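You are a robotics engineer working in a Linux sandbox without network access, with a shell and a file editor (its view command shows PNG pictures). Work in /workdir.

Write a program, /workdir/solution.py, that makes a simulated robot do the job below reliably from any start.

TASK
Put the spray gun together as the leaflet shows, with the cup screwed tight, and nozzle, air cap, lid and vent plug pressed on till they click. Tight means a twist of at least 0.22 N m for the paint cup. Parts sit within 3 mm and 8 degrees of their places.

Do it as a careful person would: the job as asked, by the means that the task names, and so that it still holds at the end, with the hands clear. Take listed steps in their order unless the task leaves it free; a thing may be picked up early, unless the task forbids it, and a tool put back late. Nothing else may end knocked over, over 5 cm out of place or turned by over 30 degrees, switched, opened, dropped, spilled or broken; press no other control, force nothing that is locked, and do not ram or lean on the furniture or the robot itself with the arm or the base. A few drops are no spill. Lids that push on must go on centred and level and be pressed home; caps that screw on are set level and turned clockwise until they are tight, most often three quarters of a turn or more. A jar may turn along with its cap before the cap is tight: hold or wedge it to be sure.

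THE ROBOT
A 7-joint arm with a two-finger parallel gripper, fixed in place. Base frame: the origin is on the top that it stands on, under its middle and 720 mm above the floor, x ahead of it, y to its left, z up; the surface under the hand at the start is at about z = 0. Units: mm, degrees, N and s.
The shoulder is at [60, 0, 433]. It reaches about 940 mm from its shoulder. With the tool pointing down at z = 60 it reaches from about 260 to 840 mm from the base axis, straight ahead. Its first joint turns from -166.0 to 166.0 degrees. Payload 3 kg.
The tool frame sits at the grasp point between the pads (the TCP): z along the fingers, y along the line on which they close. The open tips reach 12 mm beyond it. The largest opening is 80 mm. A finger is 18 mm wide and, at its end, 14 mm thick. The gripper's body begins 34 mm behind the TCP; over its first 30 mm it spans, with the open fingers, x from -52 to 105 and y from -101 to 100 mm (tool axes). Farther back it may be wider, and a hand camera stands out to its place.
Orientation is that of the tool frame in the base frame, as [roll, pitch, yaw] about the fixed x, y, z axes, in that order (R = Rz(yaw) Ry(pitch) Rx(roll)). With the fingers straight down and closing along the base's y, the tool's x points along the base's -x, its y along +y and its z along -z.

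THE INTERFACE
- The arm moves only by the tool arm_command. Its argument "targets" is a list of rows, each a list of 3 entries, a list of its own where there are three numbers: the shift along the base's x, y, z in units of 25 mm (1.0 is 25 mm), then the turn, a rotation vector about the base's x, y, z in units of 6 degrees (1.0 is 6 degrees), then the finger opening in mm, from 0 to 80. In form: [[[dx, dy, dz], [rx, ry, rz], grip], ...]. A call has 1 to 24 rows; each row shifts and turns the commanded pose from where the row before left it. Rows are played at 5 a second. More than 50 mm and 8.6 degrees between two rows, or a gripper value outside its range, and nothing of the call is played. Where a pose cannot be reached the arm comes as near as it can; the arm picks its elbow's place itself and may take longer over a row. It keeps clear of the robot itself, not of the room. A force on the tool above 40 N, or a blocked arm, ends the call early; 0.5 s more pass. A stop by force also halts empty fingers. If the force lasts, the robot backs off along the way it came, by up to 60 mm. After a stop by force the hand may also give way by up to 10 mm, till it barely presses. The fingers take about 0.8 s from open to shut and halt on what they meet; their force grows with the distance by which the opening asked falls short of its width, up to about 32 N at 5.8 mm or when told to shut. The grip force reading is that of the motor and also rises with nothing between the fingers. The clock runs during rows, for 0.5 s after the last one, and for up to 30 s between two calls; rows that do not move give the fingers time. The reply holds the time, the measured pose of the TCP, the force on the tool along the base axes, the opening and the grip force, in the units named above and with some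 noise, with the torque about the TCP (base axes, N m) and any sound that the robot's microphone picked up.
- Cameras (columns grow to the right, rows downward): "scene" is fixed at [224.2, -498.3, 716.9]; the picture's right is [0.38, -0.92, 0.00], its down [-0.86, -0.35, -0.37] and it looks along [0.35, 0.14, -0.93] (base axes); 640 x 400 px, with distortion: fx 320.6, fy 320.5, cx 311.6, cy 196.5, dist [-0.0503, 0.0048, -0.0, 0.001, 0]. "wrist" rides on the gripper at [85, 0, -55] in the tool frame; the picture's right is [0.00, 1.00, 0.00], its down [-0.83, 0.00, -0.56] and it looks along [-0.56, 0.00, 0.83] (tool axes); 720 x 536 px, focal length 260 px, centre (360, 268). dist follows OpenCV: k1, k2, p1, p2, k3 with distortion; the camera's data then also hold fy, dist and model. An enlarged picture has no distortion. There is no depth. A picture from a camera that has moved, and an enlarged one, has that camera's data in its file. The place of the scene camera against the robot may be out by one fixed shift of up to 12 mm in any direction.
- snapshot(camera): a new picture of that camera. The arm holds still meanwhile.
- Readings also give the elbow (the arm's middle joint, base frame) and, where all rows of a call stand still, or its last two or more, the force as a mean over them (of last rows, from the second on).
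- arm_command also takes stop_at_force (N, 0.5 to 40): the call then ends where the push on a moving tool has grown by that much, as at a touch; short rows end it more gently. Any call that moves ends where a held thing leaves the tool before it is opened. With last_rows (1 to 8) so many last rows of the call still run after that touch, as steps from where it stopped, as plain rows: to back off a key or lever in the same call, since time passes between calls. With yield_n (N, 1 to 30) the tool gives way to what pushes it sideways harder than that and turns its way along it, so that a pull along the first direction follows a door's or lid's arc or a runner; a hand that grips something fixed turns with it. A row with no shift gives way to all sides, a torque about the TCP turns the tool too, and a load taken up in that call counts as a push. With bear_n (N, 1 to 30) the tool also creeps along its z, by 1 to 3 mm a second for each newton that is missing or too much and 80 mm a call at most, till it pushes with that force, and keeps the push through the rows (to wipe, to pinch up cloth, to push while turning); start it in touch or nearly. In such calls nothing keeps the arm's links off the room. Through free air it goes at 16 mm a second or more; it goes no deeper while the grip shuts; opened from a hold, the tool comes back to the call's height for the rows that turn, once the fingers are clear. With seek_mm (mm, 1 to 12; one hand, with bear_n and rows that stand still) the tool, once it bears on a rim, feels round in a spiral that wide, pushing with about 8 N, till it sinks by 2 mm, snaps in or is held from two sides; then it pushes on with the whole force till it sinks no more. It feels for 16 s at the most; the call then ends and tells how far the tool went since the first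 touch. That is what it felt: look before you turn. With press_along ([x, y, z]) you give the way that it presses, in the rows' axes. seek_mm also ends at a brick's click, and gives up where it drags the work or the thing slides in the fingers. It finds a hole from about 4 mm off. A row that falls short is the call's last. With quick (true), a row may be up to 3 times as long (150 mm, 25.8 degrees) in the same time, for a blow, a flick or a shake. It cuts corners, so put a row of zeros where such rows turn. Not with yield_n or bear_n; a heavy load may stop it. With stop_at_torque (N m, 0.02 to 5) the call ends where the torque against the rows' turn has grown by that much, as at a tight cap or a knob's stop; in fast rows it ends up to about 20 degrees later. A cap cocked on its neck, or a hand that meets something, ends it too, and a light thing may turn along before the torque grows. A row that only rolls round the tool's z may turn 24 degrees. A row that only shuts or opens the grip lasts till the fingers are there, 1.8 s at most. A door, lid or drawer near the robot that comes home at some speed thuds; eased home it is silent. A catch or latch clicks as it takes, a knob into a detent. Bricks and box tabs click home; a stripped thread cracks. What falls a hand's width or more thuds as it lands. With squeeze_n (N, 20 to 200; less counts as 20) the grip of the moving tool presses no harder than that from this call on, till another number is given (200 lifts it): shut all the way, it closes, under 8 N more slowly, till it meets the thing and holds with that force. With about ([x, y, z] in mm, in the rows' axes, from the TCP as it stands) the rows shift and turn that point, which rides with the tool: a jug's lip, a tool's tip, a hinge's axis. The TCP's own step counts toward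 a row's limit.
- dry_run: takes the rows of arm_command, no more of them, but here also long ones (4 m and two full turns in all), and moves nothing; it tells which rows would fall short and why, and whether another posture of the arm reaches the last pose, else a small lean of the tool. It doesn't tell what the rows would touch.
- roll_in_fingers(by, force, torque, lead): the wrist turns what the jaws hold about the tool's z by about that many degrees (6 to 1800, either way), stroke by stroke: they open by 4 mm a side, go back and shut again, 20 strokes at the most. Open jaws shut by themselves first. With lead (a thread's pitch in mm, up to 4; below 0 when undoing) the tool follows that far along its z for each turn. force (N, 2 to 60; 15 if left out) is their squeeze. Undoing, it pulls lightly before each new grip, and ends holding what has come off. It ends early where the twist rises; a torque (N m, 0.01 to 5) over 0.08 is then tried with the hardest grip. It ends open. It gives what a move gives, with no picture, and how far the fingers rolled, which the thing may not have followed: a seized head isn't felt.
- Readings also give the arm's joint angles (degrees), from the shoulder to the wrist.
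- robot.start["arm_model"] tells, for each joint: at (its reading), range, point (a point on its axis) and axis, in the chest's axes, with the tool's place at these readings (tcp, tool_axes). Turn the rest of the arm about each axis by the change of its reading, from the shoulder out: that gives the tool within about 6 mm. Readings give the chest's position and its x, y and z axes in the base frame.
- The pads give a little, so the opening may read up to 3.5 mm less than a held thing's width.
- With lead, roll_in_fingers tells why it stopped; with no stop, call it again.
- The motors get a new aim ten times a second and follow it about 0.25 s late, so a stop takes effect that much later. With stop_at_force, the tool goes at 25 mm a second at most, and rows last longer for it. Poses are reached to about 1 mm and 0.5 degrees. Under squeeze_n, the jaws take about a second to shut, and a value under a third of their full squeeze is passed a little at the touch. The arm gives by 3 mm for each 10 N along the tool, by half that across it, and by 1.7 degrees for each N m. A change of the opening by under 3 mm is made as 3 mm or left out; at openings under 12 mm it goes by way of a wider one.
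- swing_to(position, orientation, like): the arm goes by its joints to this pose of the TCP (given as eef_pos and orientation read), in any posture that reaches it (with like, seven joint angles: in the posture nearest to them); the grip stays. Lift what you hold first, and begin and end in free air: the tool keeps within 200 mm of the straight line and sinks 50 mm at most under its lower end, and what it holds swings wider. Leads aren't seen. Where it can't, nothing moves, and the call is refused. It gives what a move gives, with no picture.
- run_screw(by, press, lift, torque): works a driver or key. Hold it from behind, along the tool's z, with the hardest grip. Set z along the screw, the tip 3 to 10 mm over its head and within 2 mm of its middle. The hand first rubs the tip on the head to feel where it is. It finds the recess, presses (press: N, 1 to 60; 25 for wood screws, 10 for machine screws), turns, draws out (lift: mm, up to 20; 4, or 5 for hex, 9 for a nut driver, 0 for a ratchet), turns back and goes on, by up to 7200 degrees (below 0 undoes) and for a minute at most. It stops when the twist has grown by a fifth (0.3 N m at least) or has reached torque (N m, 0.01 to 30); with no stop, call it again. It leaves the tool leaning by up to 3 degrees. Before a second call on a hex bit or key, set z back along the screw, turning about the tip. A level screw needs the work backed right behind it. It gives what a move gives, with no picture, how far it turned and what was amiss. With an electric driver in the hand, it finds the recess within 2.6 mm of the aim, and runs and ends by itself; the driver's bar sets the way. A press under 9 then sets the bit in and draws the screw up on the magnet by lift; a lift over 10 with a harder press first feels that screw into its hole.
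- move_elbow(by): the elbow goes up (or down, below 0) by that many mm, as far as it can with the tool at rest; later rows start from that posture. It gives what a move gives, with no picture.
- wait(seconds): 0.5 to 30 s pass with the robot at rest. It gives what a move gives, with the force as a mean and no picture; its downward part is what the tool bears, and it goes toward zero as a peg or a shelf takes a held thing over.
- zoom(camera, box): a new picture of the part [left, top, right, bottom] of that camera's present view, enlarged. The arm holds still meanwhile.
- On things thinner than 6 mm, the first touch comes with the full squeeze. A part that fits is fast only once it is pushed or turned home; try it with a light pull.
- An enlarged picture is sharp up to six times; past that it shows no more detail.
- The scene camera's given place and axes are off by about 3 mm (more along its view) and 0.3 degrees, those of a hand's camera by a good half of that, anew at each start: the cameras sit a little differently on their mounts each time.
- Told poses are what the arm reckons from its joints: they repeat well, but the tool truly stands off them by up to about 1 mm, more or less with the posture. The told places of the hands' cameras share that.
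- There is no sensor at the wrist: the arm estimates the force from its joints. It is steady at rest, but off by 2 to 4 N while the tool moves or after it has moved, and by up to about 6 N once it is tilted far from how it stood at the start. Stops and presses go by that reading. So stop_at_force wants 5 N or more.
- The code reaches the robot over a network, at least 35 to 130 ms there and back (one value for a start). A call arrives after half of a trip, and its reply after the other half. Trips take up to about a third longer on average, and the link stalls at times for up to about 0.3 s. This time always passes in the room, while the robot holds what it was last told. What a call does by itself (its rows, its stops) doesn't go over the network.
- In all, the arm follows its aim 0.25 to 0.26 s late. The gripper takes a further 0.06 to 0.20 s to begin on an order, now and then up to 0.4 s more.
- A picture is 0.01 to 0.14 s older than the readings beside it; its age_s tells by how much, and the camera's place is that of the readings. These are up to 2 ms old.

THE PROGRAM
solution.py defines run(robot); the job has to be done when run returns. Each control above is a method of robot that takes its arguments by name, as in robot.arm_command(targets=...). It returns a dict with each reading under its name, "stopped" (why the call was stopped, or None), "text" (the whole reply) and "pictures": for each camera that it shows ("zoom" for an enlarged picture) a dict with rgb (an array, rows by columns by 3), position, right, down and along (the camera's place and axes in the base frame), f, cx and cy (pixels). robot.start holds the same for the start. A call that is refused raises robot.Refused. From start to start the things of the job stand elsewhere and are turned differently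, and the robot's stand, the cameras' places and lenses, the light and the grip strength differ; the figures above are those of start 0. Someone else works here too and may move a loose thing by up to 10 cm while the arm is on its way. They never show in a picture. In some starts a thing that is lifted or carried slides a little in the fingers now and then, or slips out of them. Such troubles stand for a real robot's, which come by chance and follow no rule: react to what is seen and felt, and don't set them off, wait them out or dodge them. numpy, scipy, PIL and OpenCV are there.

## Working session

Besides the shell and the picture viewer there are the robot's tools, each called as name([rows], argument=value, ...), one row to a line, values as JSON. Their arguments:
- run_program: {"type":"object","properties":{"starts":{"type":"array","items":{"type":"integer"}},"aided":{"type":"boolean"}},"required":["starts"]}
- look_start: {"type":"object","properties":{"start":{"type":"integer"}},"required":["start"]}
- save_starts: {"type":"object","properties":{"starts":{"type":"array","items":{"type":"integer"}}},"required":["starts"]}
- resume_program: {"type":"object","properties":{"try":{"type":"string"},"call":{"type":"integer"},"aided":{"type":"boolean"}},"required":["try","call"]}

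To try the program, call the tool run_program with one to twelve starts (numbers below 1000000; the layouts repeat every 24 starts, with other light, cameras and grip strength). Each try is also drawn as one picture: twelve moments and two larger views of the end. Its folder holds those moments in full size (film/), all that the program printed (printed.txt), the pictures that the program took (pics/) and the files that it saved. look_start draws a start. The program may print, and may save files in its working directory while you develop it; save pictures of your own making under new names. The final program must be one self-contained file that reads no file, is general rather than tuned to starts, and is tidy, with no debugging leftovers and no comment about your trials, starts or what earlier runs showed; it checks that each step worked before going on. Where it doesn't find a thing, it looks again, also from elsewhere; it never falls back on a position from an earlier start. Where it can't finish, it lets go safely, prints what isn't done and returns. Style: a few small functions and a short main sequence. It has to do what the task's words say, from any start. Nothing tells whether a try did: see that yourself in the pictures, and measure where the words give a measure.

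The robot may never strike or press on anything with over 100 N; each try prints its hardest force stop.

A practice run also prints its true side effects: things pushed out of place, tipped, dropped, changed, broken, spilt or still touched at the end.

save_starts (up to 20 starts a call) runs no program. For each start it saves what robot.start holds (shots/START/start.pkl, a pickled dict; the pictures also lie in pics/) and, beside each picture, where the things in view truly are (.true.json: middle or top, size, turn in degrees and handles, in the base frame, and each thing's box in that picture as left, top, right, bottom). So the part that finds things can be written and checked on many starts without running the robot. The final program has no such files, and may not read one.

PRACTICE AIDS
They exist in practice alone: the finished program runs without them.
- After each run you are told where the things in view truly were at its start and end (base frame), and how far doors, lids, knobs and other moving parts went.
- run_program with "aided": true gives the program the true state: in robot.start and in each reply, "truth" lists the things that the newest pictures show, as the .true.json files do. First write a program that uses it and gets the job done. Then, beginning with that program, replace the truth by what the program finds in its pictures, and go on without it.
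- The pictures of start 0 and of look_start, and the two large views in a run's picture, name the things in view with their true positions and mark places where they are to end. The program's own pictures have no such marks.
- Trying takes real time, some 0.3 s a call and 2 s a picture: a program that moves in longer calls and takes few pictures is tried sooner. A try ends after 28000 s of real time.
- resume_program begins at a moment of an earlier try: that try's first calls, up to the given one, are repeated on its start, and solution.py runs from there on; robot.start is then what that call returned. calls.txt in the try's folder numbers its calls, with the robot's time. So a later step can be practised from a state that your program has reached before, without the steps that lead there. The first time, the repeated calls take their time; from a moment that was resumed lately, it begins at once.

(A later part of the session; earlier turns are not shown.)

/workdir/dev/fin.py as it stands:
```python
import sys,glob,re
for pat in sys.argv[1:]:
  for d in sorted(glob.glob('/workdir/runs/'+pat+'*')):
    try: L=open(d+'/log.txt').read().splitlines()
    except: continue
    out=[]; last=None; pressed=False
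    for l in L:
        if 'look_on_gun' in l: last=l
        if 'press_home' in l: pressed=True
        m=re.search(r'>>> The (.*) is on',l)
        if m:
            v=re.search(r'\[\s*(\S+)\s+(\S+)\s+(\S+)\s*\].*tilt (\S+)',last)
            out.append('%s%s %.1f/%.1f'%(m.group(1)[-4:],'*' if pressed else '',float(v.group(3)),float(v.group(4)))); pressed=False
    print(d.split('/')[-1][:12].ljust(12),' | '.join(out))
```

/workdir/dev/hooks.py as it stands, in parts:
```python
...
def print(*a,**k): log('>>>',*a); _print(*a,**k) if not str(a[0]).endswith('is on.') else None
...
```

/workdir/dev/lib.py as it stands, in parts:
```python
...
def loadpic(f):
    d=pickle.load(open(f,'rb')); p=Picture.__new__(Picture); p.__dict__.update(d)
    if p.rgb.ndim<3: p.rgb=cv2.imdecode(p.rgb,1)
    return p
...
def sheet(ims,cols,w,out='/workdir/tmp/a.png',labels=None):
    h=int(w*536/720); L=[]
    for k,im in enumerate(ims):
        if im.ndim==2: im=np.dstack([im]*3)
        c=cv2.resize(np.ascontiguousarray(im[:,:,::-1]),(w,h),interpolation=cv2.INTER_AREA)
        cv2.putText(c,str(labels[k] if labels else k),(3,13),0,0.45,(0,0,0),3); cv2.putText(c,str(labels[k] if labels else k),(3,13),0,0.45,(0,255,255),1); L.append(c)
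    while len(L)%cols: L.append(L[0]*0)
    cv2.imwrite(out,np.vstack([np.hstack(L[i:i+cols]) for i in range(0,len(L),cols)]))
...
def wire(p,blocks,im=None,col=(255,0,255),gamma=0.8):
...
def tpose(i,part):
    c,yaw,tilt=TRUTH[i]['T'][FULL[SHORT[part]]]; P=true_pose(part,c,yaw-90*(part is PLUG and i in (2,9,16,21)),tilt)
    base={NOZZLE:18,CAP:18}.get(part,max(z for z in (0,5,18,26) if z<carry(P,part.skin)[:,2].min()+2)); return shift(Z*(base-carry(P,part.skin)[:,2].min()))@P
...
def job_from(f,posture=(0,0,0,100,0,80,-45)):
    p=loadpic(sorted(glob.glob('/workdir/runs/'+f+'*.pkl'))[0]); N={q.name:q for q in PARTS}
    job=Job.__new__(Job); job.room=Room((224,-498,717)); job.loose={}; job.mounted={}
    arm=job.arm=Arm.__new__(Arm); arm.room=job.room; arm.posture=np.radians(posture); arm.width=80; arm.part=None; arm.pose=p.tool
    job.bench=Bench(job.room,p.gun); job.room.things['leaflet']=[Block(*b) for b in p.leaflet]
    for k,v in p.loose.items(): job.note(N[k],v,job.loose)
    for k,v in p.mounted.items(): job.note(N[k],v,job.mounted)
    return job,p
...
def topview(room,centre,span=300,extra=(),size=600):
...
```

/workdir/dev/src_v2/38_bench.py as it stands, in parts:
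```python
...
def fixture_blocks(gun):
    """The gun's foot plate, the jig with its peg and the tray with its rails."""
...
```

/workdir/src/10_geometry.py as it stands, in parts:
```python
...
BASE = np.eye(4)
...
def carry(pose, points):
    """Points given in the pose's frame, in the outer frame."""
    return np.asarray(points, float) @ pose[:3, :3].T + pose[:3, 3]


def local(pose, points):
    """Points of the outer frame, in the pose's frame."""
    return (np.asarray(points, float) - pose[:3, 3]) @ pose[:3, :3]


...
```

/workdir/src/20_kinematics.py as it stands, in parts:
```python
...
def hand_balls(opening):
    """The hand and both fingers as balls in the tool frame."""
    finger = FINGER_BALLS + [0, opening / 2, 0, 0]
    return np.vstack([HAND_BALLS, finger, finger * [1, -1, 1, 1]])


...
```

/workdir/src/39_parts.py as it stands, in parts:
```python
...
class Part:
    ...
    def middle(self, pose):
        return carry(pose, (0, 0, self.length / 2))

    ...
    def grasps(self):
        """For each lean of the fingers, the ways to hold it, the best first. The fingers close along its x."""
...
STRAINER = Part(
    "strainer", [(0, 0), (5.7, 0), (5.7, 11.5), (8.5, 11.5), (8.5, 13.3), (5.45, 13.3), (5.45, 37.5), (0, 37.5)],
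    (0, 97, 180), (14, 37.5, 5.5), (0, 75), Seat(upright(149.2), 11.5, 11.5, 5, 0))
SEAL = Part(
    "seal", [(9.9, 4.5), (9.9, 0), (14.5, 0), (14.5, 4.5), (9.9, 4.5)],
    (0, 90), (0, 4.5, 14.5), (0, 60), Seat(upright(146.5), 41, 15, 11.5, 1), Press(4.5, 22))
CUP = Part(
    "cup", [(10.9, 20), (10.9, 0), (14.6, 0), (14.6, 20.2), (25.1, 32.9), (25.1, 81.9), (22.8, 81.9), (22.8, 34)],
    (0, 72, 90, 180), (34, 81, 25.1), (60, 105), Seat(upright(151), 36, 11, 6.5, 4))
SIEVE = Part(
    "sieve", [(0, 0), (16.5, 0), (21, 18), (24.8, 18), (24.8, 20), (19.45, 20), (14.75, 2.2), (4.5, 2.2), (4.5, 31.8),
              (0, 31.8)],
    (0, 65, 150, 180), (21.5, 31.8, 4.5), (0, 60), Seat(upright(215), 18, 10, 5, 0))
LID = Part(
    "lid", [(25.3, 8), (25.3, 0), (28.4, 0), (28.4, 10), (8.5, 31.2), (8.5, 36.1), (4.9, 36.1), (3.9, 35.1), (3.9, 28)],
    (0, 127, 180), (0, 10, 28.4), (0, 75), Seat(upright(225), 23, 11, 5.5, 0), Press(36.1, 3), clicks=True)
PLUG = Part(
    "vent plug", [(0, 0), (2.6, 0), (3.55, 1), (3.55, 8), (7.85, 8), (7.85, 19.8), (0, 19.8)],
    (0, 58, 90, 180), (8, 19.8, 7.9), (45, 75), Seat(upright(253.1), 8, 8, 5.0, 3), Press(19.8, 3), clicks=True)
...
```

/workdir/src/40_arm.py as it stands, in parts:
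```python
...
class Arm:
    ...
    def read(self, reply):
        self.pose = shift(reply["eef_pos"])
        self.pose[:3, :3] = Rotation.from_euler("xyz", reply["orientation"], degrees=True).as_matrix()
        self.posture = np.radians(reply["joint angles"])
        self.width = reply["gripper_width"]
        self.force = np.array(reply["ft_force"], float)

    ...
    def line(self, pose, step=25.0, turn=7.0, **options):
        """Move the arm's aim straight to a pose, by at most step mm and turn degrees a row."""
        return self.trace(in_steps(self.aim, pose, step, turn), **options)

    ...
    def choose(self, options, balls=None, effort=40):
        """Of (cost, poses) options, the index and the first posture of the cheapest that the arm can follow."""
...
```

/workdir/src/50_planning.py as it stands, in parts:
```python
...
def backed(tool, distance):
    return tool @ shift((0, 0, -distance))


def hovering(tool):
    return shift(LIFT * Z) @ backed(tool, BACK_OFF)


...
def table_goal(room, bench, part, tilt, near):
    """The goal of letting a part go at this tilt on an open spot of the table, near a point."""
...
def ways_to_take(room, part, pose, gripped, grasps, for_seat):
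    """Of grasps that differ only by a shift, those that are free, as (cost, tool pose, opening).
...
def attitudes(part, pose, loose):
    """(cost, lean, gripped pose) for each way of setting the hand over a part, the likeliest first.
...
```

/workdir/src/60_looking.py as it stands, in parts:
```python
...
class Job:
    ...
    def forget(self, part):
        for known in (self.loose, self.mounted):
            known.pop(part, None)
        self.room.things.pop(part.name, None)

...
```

run_program(starts=[72,73,74,75,76,77,78,79,80,81,82,83], aided=true)

```text
start 72: the program ran to its end; ended at 690 s after 446 calls; force stops 1, the hardest at 40 N; side effects: none; picture: runs/031_start72/film.png
truly, at the start (base frame, mm): paint strainer middle [429.0, -421.0, 19.0], turned -170.0 degrees; cup seal middle [756.0, -261.0, 21.0], turned -162.0 degrees; cup sieve middle [350.0, -178.0, 16.0], turned 41.0 degrees; fluid nozzle middle [237.0, -277.0, 28.0], turned -90.0 degrees; air cap middle [160.0, -278.0, 35.0], turned 0.0 degrees; paint cup middle [479.0, -192.0, 24.0], turned -36.0 degrees; cup lid middle [88.0, -389.0, 18.0], turned -118.0 degrees; vent plug middle [508.0, -394.0, 8.0], turned -63.0 degrees; spray gun leaflet middle [398.0, -564.0, 133.0], turned 178.0 degrees
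truly, at the end (base frame, mm): cup seal middle [450.0, -298.0, 149.0], turned -157.0 degrees; air cap middle [395.0, -298.0, 125.0], turned 90.0 degrees; paint cup middle [450.0, -298.0, 192.0], turned -49.0 degrees; cup lid middle [450.0, -298.0, 243.0], turned -113.0 degrees; vent plug middle [450.0, -298.0, 263.0], turned -38.0 degrees
Trouble with the seal: a move was stopped: stopped in row 3: the force on the tool passed its limit at 40 N (the readings are from after the stop); the commanded pose is now the measured one.

start 73: the program ran to its end; ended at 789 s after 501 calls; force stops 0; side effects: none; picture: runs/031_start73/film.png
truly, at the start (base frame, mm): paint strainer middle [824.0, 363.0, 19.0], turned -153.0 degrees; cup seal middle [644.0, 372.0, 21.0], turned -135.0 degrees; cup sieve middle [465.0, 238.0, 16.0], turned -56.0 degrees; fluid nozzle middle [293.0, -29.0, 28.0], turned -45.0 degrees; air cap middle [239.0, -83.0, 35.0], turned 45.0 degrees; paint cup middle [389.0, 292.0, 24.0], turned 17.0 degrees; cup lid middle [348.0, 100.0, 18.0], turned 110.0 degrees; vent plug middle [614.0, 190.0, 8.0], turned 159.0 degrees
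truly, at the end (base frame, mm): air cap middle [419.0, 68.0, 125.0], turned 134.0 degrees; paint cup middle [458.0, 107.0, 192.0], turned 67.0 degrees; cup lid middle [458.0, 107.0, 243.0], turned -120.0 degrees; vent plug middle [458.0, 108.0, 263.0], turned -106.0 degrees
Trouble with the vent plug: the fingers met something.

start 74: the program ran to its end; ended at 699 s after 455 calls; force stops 0; side effects: none; picture: runs/031_start74/film.png
truly, at the start (base frame, mm): paint strainer middle [623.0, 392.0, 19.0], turned 113.0 degrees; cup seal middle [681.0, 337.0, 29.0], turned -135.0 degrees; cup sieve middle [414.0, 68.0, 16.0], turned -171.0 degrees; fluid nozzle middle [364.0, -29.0, 28.0], turned -45.0 degrees; air cap middle [310.0, -83.0, 35.0], turned 45.0 degrees; paint cup middle [595.0, 267.0, 24.0], turned -24.0 degrees; cup lid middle [437.0, -163.0, 18.0], turned -120.0 degrees; vent plug middle [418.0, 178.0, 8.0], turned 150.0 degrees
truly, at the end (base frame, mm): cup seal middle [530.0, 108.0, 149.0], turned -135.0 degrees; air cap middle [490.0, 68.0, 125.0], turned 135.0 degrees; paint cup middle [529.0, 107.0, 192.0], turned -33.0 degrees; cup lid middle [529.0, 107.0, 243.0], turned -125.0 degrees; vent plug middle [529.0, 107.0, 263.0], turned -71.0 degrees

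start 75: the program ran to its end; ended at 684 s after 418 calls; force stops 0; side effects: none; picture: runs/031_start75/film.png
truly, at the start (base frame, mm): paint strainer middle [405.0, 463.0, 19.0], turned -1.0 degrees; cup seal middle [228.0, 262.0, 21.0], turned -2.0 degrees; cup sieve middle [641.0, 137.0, 16.0], turned 41.0 degrees; fluid nozzle middle [663.0, 277.0, 28.0], turned 90.0 degrees; air cap middle [740.0, 278.0, 35.0], turned 180.0 degrees; paint cup middle [368.0, 138.0, 24.0], turned -164.0 degrees; cup lid middle [493.0, 409.0, 18.0], turned -134.0 degrees; vent plug middle [212.0, 414.0, 8.0], turned -109.0 degrees
truly, at the end (base frame, mm): air cap middle [506.0, 298.0, 125.0], turned -92.0 degrees; paint cup middle [450.0, 298.0, 192.0], turned -93.0 degrees; cup lid middle [450.0, 298.0, 243.0], turned -129.0 degrees; vent plug middle [450.0, 298.0, 263.0], turned -74.0 degrees

start 76: the program ran to its end; ended at 734 s after 436 calls; force stops 0; side effects: none; picture: runs/031_start76/film.png
truly, at the start (base frame, mm): paint strainer middle [873.0, -251.0, 19.0], turned -112.0 degrees; cup seal middle [777.0, -171.0, 21.0], turned 176.0 degrees; cup sieve middle [325.0, -265.0, 16.0], turned 149.0 degrees; fluid nozzle middle [337.0, -177.0, 28.0], turned -90.0 degrees; air cap middle [261.0, -178.0, 35.0], turned 0.0 degrees; paint cup middle [865.0, 58.0, 24.0], turned -95.0 degrees; cup lid middle [573.0, -68.0, 18.0], turned -37.0 degrees; vent plug middle [580.0, -264.0, 8.0], turned 64.0 degrees
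truly, at the end (base frame, mm): air cap middle [495.0, -198.0, 125.0], turned -90.0 degrees; paint cup middle [550.0, -198.0, 192.0], turned -102.0 degrees; cup lid middle [550.0, -198.0, 243.0], turned -39.0 degrees; vent plug middle [550.0, -198.0, 263.0], turned -134.0 degrees

start 77: the program ran to its end; ended at 677 s after 394 calls; force stops 1, the hardest at 40 N; side effects: none; picture: runs/031_start77/film.png
truly, at the start (base frame, mm): paint strainer middle [362.0, 204.0, 19.0], turned 109.0 degrees; cup seal middle [299.0, 45.0, 29.0], turned -45.0 degrees; cup sieve middle [438.0, -160.0, 16.0], turned -112.0 degrees; fluid nozzle middle [665.0, -273.0, 28.0], turned 45.0 degrees; air cap middle [720.0, -326.0, 35.0], turned 135.0 degrees; paint cup middle [460.0, 147.0, 24.0], turned -150.0 degrees; cup lid middle [644.0, -110.0, 18.0], turned 179.0 degrees; vent plug middle [500.0, 53.0, 8.0], turned -30.0 degrees
truly, at the end (base frame, mm): cup seal middle [529.0, -107.0, 149.0], turned -105.0 degrees; air cap middle [568.0, -147.0, 125.0], turned 58.0 degrees; paint cup middle [529.0, -107.0, 192.0], turned 53.0 degrees; cup lid middle [529.0, -107.0, 243.0], turned 139.0 degrees; vent plug middle [529.0, -107.0, 263.0], turned -29.0 degrees; spray gun leaflet middle [772.0, 76.0, 133.0], turned -49.0 degrees

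start 78: the program ran to its end; ended at 677 s after 425 calls; force stops 0; side effects: none; picture: runs/031_start78/film.png
truly, at the start (base frame, mm): paint strainer middle [575.0, 100.0, 19.0], turned -13.0 degrees; cup seal middle [345.0, 114.0, 21.0], turned 50.0 degrees; cup sieve middle [517.0, 486.0, 16.0], turned 105.0 degrees; fluid nozzle middle [626.0, 453.0, 28.0], turned 135.0 degrees; air cap middle [680.0, 507.0, 35.0], turned -135.0 degrees; paint cup middle [383.0, 434.0, 24.0], turned -14.0 degrees; cup lid middle [621.0, 611.0, 18.0], turned -145.0 degrees; vent plug middle [342.0, 189.0, 8.0], turned 61.0 degrees; spray gun leaflet middle [188.0, 478.0, 133.0], turned 46.0 degrees
truly, at the end (base frame, mm): cup seal middle [461.0, 317.0, 149.0], turned 45.0 degrees; air cap middle [500.0, 356.0, 125.0], turned 135.0 degrees; paint cup middle [461.0, 317.0, 192.0], turned -24.0 degrees; cup lid middle [461.0, 317.0, 243.0], turned 165.0 degrees; vent plug middle [461.0, 317.0, 263.0], turned -1.0 degrees

start 79: the program ran to its end; ended at 768 s after 484 calls; force stops 0; side effects: none; picture: runs/031_start79/film.png
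truly, at the start (base frame, mm): paint strainer middle [406.0, 561.0, 19.0], turned 10.0 degrees; cup seal middle [243.0, 798.0, 25.0], turned -95.0 degrees; cup sieve middle [163.0, 563.0, 16.0], turned -102.0 degrees; fluid nozzle middle [278.0, 337.0, 28.0], turned 0.0 degrees; air cap middle [278.0, 260.0, 35.0], turned 90.0 degrees; paint cup middle [205.0, 452.0, 24.0], turned -161.0 degrees; cup lid middle [363.0, 151.0, 18.0], turned 158.0 degrees; vent plug middle [343.0, 708.0, 8.0], turned 172.0 degrees; spray gun leaflet middle [585.0, 497.0, 133.0], turned -98.0 degrees
truly, at the end (base frame, mm): air cap middle [298.0, 494.0, 125.0], turned 180.0 degrees; paint cup middle [298.0, 550.0, 192.0], turned -49.0 degrees; cup lid middle [298.0, 550.0, 243.0], turned -162.0 degrees; vent plug middle [298.0, 550.0, 263.0], turned -64.0 degrees

start 80: the program ran to its end; ended at 680 s after 428 calls; force stops 1, the hardest at 40 N; side effects: none; picture: runs/031_start80/film.png
truly, at the start (base frame, mm): paint strainer middle [-1.0, 602.0, 19.0], turned -168.0 degrees; cup seal middle [-45.0, 299.0, 29.0], turned 45.0 degrees; cup sieve middle [221.0, 481.0, 16.0], turned 163.0 degrees; fluid nozzle middle [272.0, 665.0, 28.0], turned 135.0 degrees; air cap middle [326.0, 720.0, 35.0], turned -135.0 degrees; paint cup middle [-96.0, 489.0, 24.0], turned 79.0 degrees; cup lid middle [316.0, 530.0, 18.0], turned -73.0 degrees; vent plug middle [-166.0, 370.0, 8.0], turned -150.0 degrees; spray gun leaflet middle [-105.0, 737.0, 133.0], turned 42.0 degrees
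truly, at the end (base frame, mm): cup seal middle [107.0, 530.0, 149.0], turned 48.0 degrees; air cap middle [146.0, 568.0, 125.0], turned 137.0 degrees; paint cup middle [107.0, 529.0, 192.0], turned 5.0 degrees; cup lid middle [107.0, 529.0, 243.0], turned -74.0 degrees; vent plug middle [107.0, 529.0, 263.0], turned -45.0 degrees; spray gun leaflet middle [-105.0, 737.0, 133.0], turned 42.0 degrees

start 81: the program ran to its end; ended at 736 s after 482 calls; force stops 1, the hardest at 42 N; side effects: none; picture: runs/031_start81/film.png
truly, at the start (base frame, mm): paint strainer middle [373.0, 461.0, 19.0], turned -107.0 degrees; cup seal middle [243.0, 775.0, 21.0], turned -80.0 degrees; cup sieve middle [297.0, 420.0, 16.0], turned -98.0 degrees; fluid nozzle middle [278.0, 337.0, 28.0], turned 0.0 degrees; air cap middle [278.0, 260.0, 35.0], turned 90.0 degrees; paint cup middle [410.0, 591.0, 24.0], turned 75.0 degrees; cup lid middle [134.0, 542.0, 18.0], turned 105.0 degrees; vent plug middle [283.0, 713.0, 8.0], turned -146.0 degrees
truly, at the end (base frame, mm): cup seal middle [299.0, 550.0, 149.0], turned -84.0 degrees; air cap middle [298.0, 494.0, 125.0], turned 0.0 degrees; paint cup middle [298.0, 550.0, 192.0], turned 2.0 degrees; cup lid middle [298.0, 550.0, 243.0], turned 106.0 degrees; vent plug middle [298.0, 550.0, 263.0], turned -161.0 degrees
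Trouble with the vent plug: it is not in the fingers.

start 82: the program ran to its end; ended at 702 s after 382 calls; force stops 0; side effects: none; picture: runs/031_start82/film.png
truly, at the start (base frame, mm): paint strainer middle [444.0, -173.0, 19.0], turned -111.0 degrees; cup seal middle [759.0, -253.0, 21.0], turned -158.0 degrees; cup sieve middle [127.0, -485.0, 16.0], turned 135.0 degrees; fluid nozzle middle [237.0, -277.0, 28.0], turned -90.0 degrees; air cap middle [161.0, -278.0, 35.0], turned 0.0 degrees; paint cup middle [592.0, -180.0, 24.0], turned 111.0 degrees; cup lid middle [85.0, -349.0, 18.0], turned -15.0 degrees; vent plug middle [529.0, -372.0, 8.0], turned 29.0 degrees
truly, at the end (base frame, mm): cup seal middle [450.0, -298.0, 149.0], turned -163.0 degrees; cup sieve middle [450.0, -298.0, 231.0], turned 160.0 degrees; air cap middle [395.0, -298.0, 125.0], turned 90.0 degrees; paint cup middle [450.0, -298.0, 192.0], turned 105.0 degrees; cup lid middle [450.0, -298.0, 243.0], turned -11.0 degrees; vent plug middle [529.0, -372.0, 8.0], turned 29.0 degrees; spray gun leaflet middle [491.0, -528.0, 133.0], turned 175.0 degrees
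Trouble with the vent plug: out of reach.
Trouble with the vent plug: out of reach.
Trouble with the vent plug: out of reach.
Trouble with the vent plug: out of reach.
Trouble with the vent plug: out of reach.
Trouble with the vent plug: out of reach.
Trouble with the vent plug: out of reach.
Trouble with the vent plug: out of reach.
Trouble with the vent plug: out of reach.
Stopped, as the vent plug would not go on. Not done: vent plug.

start 83: the program ran to its end; ended at 748 s after 464 calls; force stops 0; side effects: none; picture: runs/031_start83/film.png
truly, at the start (base frame, mm): paint strainer middle [213.0, 352.0, 19.0], turned 55.0 degrees; cup seal middle [92.0, 230.0, 21.0], turned 20.0 degrees; cup sieve middle [806.0, 177.0, 16.0], turned -65.0 degrees; fluid nozzle middle [613.0, 227.0, 28.0], turned 90.0 degrees; air cap middle [690.0, 228.0, 35.0], turned 180.0 degrees; paint cup middle [370.0, 374.0, 24.0], turned 171.0 degrees; cup lid middle [630.0, 328.0, 18.0], turned 62.0 degrees; vent plug middle [277.0, 248.0, 13.0], turned 162.0 degrees; spray gun leaflet middle [455.0, 541.0, 133.0], turned -1.0 degrees
truly, at the end (base frame, mm): cup seal middle [401.0, 249.0, 149.0], turned 36.0 degrees; air cap middle [456.0, 248.0, 125.0], turned -91.0 degrees; paint cup middle [400.0, 248.0, 192.0], turned -82.0 degrees; cup lid middle [400.0, 248.0, 243.0], turned 62.0 degrees; vent plug middle [400.0, 248.0, 263.0], turned -4.0 degrees
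```

```bash
cd /workdir; python3 dev/fin.py 031; F='grep -v "   swing\|  carry\|identify\|best_sighting\|survey"'; echo; eval "$F runs/031_start82/log.txt" | sed -n '/lid is on/,$p' | sed 's/  */ /g' | cut -c1-200 | head -24; grep -h "vent plug" runs/031_start82/log.txt | head -5 | cut -c1-200; echo; grep "passed its limit" runs/031*/log.txt | sed 's/  */ /g' | cut -c1-200
```

```text
031_start72  zzle* 0.1/1.0 |  cap -0.6/0.2 | iner 0.1/0.6 | seal* -0.8/0.1 | cup 0.0/0.7 | ieve -0.8/0.4 | lid* 0.3/0.1 | plug* 0.2/1.2
031_start73  zzle* 0.2/0.4 |  cap* -0.0/0.1 | iner 0.5/0.1 | seal* -0.6/0.1 | cup 0.0/0.2 | ieve -0.2/0.2 | lid* 0.3/0.1 | plug* -0.2/1.7
031_start74  zzle* 0.2/0.6 |  cap -0.3/0.5 | iner -0.2/0.5 | seal* -1.2/0.9 | cup -0.2/0.6 | ieve -1.2/0.1 | lid* -0.1/0.1 | plug* 0.3/1.5
031_start75  zzle* 0.2/0.8 |  cap -0.2/0.5 | iner 0.5/0.9 | seal* -1.2/0.9 | cup -0.1/0.5 | ieve 0.2/0.1 | lid* -0.1/0.0 | plug* -0.1/1.0
031_start76  zzle* 0.3/0.3 |  cap* -0.1/0.4 | iner 0.6/0.6 | seal* -1.1/0.5 | cup -0.2/0.8 | ieve -0.3/0.1 | lid* -0.0/0.2 | plug* -0.3/1.7
031_start77  zzle* 0.0/0.6 |  cap -0.1/0.4 | iner 0.5/1.0 | seal* -0.1/0.9 | cup -0.2/0.7 | ieve 0.5/0.2 | lid 0.1/0.1 | plug* -0.1/1.5
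031_start78  zzle* 0.6/1.0 |  cap 0.4/0.4 | iner 0.7/0.2 | seal* 0.6/0.9 | cup -0.8/1.2 | ieve -0.4/0.1 | lid 0.7/0.1 | plug* 0.7/1.2
031_start79  zzle* 0.1/0.9 |  cap* 0.0/0.4 | iner 0.3/1.1 | seal* -0.1/0.7 | cup -0.2/0.5 | ieve -0.9/0.3 | lid* 0.2/0.1 | plug* 0.4/1.0
031_start80  zzle* 0.1/0.6 |  cap -0.2/0.3 | iner -0.1/0.7 | seal* -0.8/0.4 | cup -0.1/0.5 | ieve -0.7/0.2 | lid -0.4/0.1 | plug* -0.2/1.2
031_start81  zzle* 0.2/0.3 |  cap* -0.1/0.5 | iner 0.4/1.0 | seal* -0.3/0.3 | cup -0.4/0.6 | ieve 0.5/0.1 | lid -0.2/0.2 | plug* -0.5/1.6
031_start82  zzle* 0.3/0.7 |  cap -0.4/0.6 | iner 0.4/1.2 | seal* -0.9/0.4 | cup -3.5/0.8 | ieve -0.3/0.3 | lid 0.1/0.3
031_start83  zzle* -0.0/0.4 |  cap* -0.2/0.7 | iner 0.1/0.2 | seal* 0.2/1.3 | cup -0.3/0.8 | ieve -1.1/0.1 | lid -0.2/0.1 | plug* -0.1/1.1

 350 593 >>> The lid is on.
 350 593 take vent plug
 355 612 part_sightings vent plug [('0.80/0.77', [-80.0, 74.0, 8.0], 89)] 0.3s
 355 612 push_clear vent plug
 356 614 >>> Trouble with the vent plug: out of reach.
 356 614 get_clear
 356 614 take vent plug
 359 625 part_sightings vent plug [('0.82/0.79', [-80.0, 74.0, 8.0], 89)] 0.3s
 359 625 push_clear vent plug
 359 625 >>> Trouble with the vent plug: out of reach.
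 359 625 get_clear
 359 625 take vent plug
 362 635 part_sightings vent plug [('0.80/0.76', [-80.0, 74.0, 8.0], 89)] 0.3s
 362 635 push_clear vent plug
 362 635 >>> Trouble with the vent plug: out of reach.
 362 635 get_clear
 362 635 take vent plug
 365 645 part_sightings vent plug [('0.81/0.78', [-80.0, 74.0, 8.0], 89)] 0.3s
 365 645 push_clear vent plug
 365 645 >>> Trouble with the vent plug: out of reach.
 365 645 get_clear
 365 645 take vent plug
 368 655 part_sightings vent plug [('0.82/0.80', [-80.0, 74.0, 8.0], 89)] 0.3s
 368 655 push_clear vent plug
  22    26    part_sightings vent plug [('0.75/0.73', [-77.0, 76.0, 8.0], 58)] 0.3s
 350   593  take vent plug
 355   612   part_sightings vent plug [('0.80/0.77', [-80.0, 74.0, 8.0], 89)] 0.3s
 355   612  push_clear vent plug
 356   614  >>> Trouble with the vent plug: out of reach.

runs/031_start72/log.txt: 194 248 . arm_command {} at [ 0.93 -0.56 172.5 ] F [-3.4 0.1 -2.9] w 21.5 stopped in row 3: the force on the tool passed its limit at 40 N (the readings are from after the st
runs/031_start72/log.txt: 194 248 >>> Trouble with the seal: a move was stopped: stopped in row 3: the force on the tool passed its limit at 40 N (the readings are from after the stop); the commanded 
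runs/031_start77/log.txt: 387 666 . arm_command {'stop_at_force': 27} at [ 4.2 -0.17 285.7 ] F [0.78 0.21 3.1 ] w 2.8 stopped in row 12: the force on the tool passed its limit at 40 N (the readings ar
runs/031_start80/log.txt: 324 526 . arm_command {} at [ -0.17 -0.48 246.9 ] F [ 0.64 -0.63 5.8 ] w 16.9 stopped in row 1: the force on the tool passed its limit at 40 N (the readings are from after th
runs/031_start81/log.txt: 475 727 . arm_command {'stop_at_force': 27} at [ -2.12 3.29 285.7 ] F [ 0.1 -0.4 4.9] w 2.6 stopped in row 16: the force on the tool passed its limit at 42 N (the readings ar
```

```bash
cd /workdir; export OMP_NUM_THREADS=1 OPENBLAS_NUM_THREADS=1; grep -h "find_leaflet" runs/031*/log.txt runs/028_start10/log.txt | cut -c1-150; grep -h "choose_taking vent" runs/028_start10/log.txt; grep "oncup" runs/031_start82/log.txt | cut -c1-200; ls runs/031_start82 | grep -E "leaflet|oncup|closevent" | grep jpg | head
```

```text
   8     7  find_leaflet 0.55 [ 46. 172.   0.] [191. 171. 133.] v002_leaflet 0.5s
  47    56  find_leaflet 0.85 [ 46. 160.   0.] [196.  186.  151.5] v002_leaflet 0.5s
  14    11  find_leaflet 0.65 [-68. 232.   0.] [189. 170. 131.] v002_leaflet 0.5s
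   8     9  find_leaflet 0.98 [-92. 224.   0.] [200. 178. 131.] v002_leaflet 0.5s
   8     8  find_leaflet 0.73 [ -2. 196.   0.] [207. 204. 175.] v002_leaflet 0.5s
   8     9  find_leaflet 0.89 [ 34. 204.   0.] [171. 159. 128.] v002_leaflet 0.5s
   8     7  find_leaflet 0.80 [-80. 208.   0.] [174. 160. 125.] v002_leaflet 0.5s
   8     7  find_leaflet 0.73 [ 40. 188.   0.] [193. 173. 144.] v002_leaflet 0.5s
  27    30  find_leaflet 0.90 [ -8. 196.   0.] [195. 172. 129.] v002_leaflet 0.5s
   8     8  find_leaflet 0.87 [-44. 180.   0.] [170. 151. 115.] v002_leaflet 0.5s
   9    12  find_leaflet 0.56 [-50. 132.   0.] [197. 193. 167.] v002_leaflet 0.6s
   8     9  find_leaflet 0.71 [ 52. 196.   0.] [212. 206. 174.] v002_leaflet 0.5s
   8     8  find_leaflet 0.85 [-44. 132.   0.] [195. 178. 139.] v002_leaflet 0.5s
 362   571   choose_taking vent plug MOVE c18.7 lean 105 tilt 15 open 64 held [16.27 -0.    7.12] at [-80.  73.   8.] 9.2s
 388   620   choose_taking vent plug direct c4.0 lean 75 tilt 14 open 12 held [14.59  0.   11.25] at [ -77. -207.    8.] 0.9s
 251   368    look_on_gun [-0.18  0.06  3.54] 0.52 col 0.35 HELD tilt 0.5 [-0.06  0.49  4.05] v048_oncup 1.4s
 259   380  look_on_gun [0.01 0.08 0.56] 0.64 col 0.56  tilt 0.9 [-0.06  0.49  4.05] v049_oncup 1.5s
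 270   479  look_on_gun [-0.16  0.03 -3.49] 0.64 col 0.58  tilt 0.8 [-0.06  0.49  0.05] v050_oncup 1.5s
v002_leaflet.jpg
v048_oncup.jpg
v049_oncup.jpg
v050_oncup.jpg
v067_closeventplug.jpg
v068_closeventplug.jpg
v069_closeventplug.jpg
v070_closeventplug.jpg
v071_closeventplug.jpg
v072_closeventplug.jpg
```

```bash
cd /workdir; export OMP_NUM_THREADS=1 OPENBLAS_NUM_THREADS=1; cat > tmp/l1.py <<'E'
exec(open('/workdir/dev/lib.py').read())
job,p=job_from('031_start82/v067')
a=loadpic(glob.glob('runs/031_start82/v002*.pkl')[0]); im=wire(a,job.room.things['leaflet'])
b=cv2.imread('runs/031_start82/v050_oncup.jpg')[:,:,::-1]
c=cv2.imread(sorted(glob.glob('runs/031_start82/film/*.png'))[-1])[:,:,::-1]
t=topview(job.room,PLUG.middle(job.loose[PLUG]),600,[(carry(job.loose[PLUG],PLUG.skin),(0,160,0))])
sheet([im,b,c,t],2,640)
E
python3 tmp/l1.py
```

```text
(no output)
```

View /workdir/tmp/a.png

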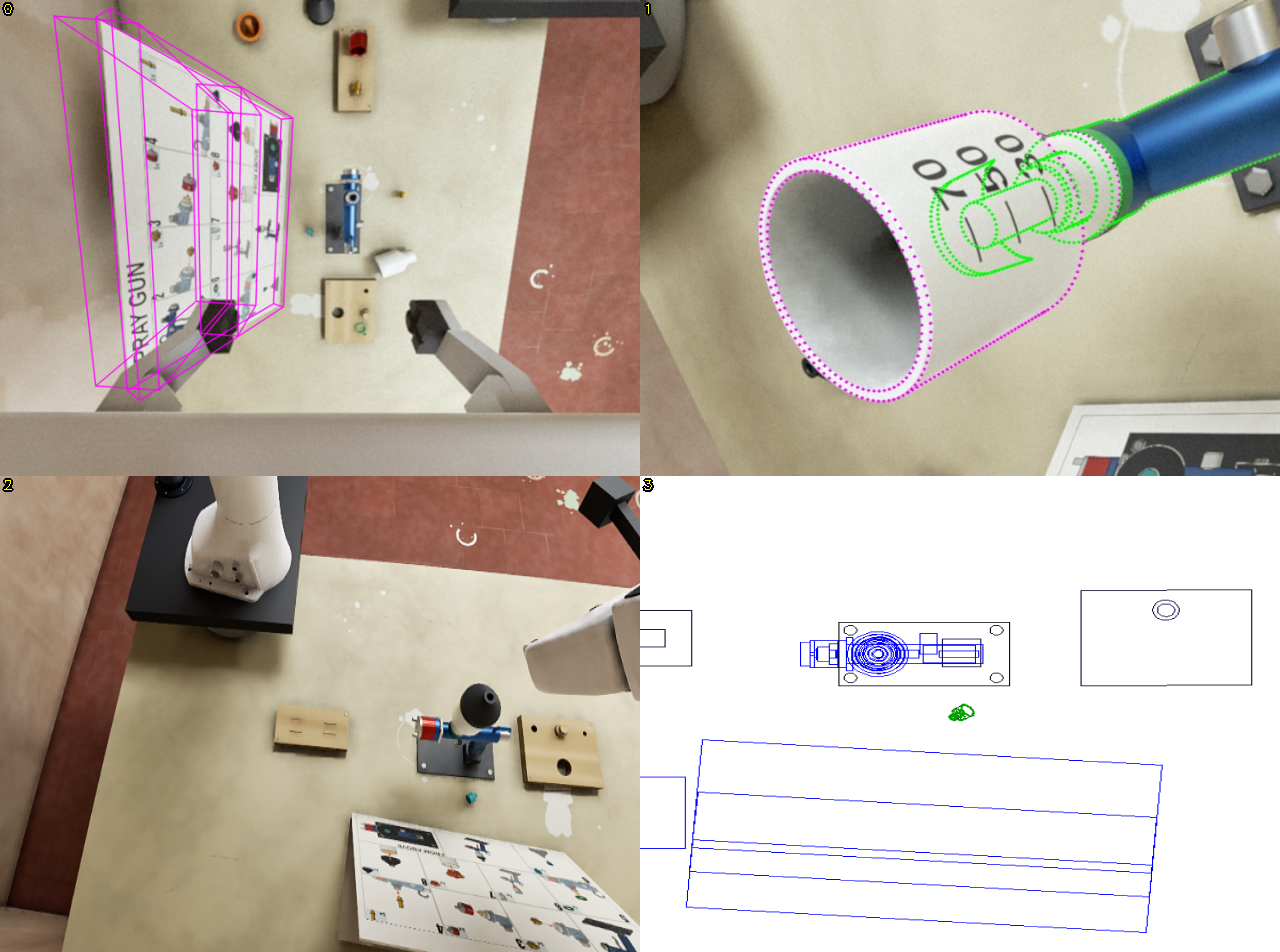

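```bash
cd /workdir; export OMP_NUM_THREADS=1 OPENBLAS_NUM_THREADS=1; cat > tmp/l2.py <<'E'
exec(open('/workdir/dev/lib.py').read())
for early in (0,1):
    job,p=job_from('031_start82/v067'); part=PLUG; pose=job.loose[part]; G=job.bench.gun
    if early:
        for q in list(job.mounted): job.forget(q)
    goal=table_goal(job.room,job.bench,part,90,pose[:3,3]); t=time.time()
    n=0
    for base,lean,gripped in attitudes(part,pose,True):
        w=ways_to_take(job.room,part,pose,gripped,part.grasps[lean],False)
        if w:
            cost,tool,op=w[0]; c=job.arm.choose([(0,[hovering(tool),backed(tool,20),tool])],hand_balls(80)); n+=1
            print(early,'%.1f %.1f'%(base,cost),lean,op,'z',tool[:3,2]@G[:3,:3],'x',tool[:3,0]@G[:3,:3],local(G,tool[:3,3]),c and '%.1f'%c[0][0])
            if n>5: break
    print(time.time()-t)
E
python3 tmp/l2.py
```

```text
0 6.6 1.4 -60.0 61.20230095218833 z [-0.02 -0.04 -1.  ] x [-0.45 -0.89  0.04] [-92.22  82.17  14.43] []
0 6.8 2.7 -67.5 61.2023009521884 z [-0.08 -0.15 -0.99] x [-0.44 -0.88  0.17] [-93.9   78.8   14.67] []
9.584043264389038
1 6.6 1.1 -60.0 61.20230095218833 z [-0.02 -0.04 -1.  ] x [-0.45 -0.89  0.04] [-93.81  78.98  14.32] 1.0
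1 6.8 2.7 -67.5 61.2023009521884 z [-0.08 -0.15 -0.99] x [-0.44 -0.88  0.17] [-93.9   78.8   14.67] 0.6
5.589884042739868
```

```bash
cd /workdir; export OMP_NUM_THREADS=1 OPENBLAS_NUM_THREADS=1; cat > tmp/l3.py <<'E'
exec(open('/workdir/dev/lib.py').read())
im=np.full((700,1400,3),255,np.uint8); f=lambda p:(int(700+p[0]*1.1),int(350-p[1]*1.1))
col={STRAINER:(0,200,220),SEAL:(0,160,0),CUP:(120,120,120),SIEVE:(0,100,255),LID:(0,0,0),PLUG:(200,150,0)}
for i in range(24):
    G=MOUNTS[i][1]
    for p in col: cv2.circle(im,f(local(G,p.middle(tpose(i,p)))),5,col[p],-1)
    cv2.line(im,f(local(G,carry(LEAF[i],(-210,0,0)))),f(local(G,carry(LEAF[i],(210,0,0)))),(200,200,255),1)
    cv2.circle(im,f(local(G,(0,0,0))),3,(255,0,255),1)
    print(i,G[:2,3].round(),round(np.degrees(np.arctan2(G[1,0],G[0,0]))),local(G,(0,0,0))[:2].round(),end=' | ')
for b in fixture_blocks(BASE)[:5]:
    if not b.round: cv2.rectangle(im,f(b.pose[:3,3]-b.half),f(b.pose[:3,3]+b.half),(0,0,0),1)
cv2.imwrite('tmp/a.png',im)
E
python3 tmp/l3.py
```

```text
0 [ 451. -298.] -180 [ 450. -299.] | 1 [459. 108.] -135 [ 400. -250.] | 2 [529. 108.] -135 [ 450. -299.] | 3 [449. 298.] 0 [-449. -298.] | 4 [ 550. -197.] -180 [ 549. -200.] | 5 [ 529. -108.] -45 [-450. -298.] | 6 [461. 317.] 45 [-550.  102.] | 7 [298. 550.] -90 [ 550. -298.] | 8 [108. 530.] 45 [-452. -296.] | 9 [298. 550.] -90 [ 549. -298.] | 10 [ 451. -298.] 180 [ 451. -298.] | 11 [400. 247.] 0 [-399. -248.] | 12 [528. 178.] -135 [ 499. -247.] | 13 [462. 316.] 45 [-551.  102.] | 14 [390. 317.] 45 [-500.   51.] | 15 [501. 148.] 0 [-502. -147.] | 16 [565. 144.] -135 [ 500. -300.] | 17 [ 246. -460.] -45 [-498.  155.] | 18 [529. 249.] -135 [ 551. -197.] | 19 [499. 247.] 0 [-499. -248.] | 20 [500. 149.] 0 [-500. -150.] | 21 [350. 298.] 0 [-351. -298.] | 22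 [600. 179.] -135 [ 550. -299.] | 23 [501. 248.] 0 [-501. -249.] | 
```

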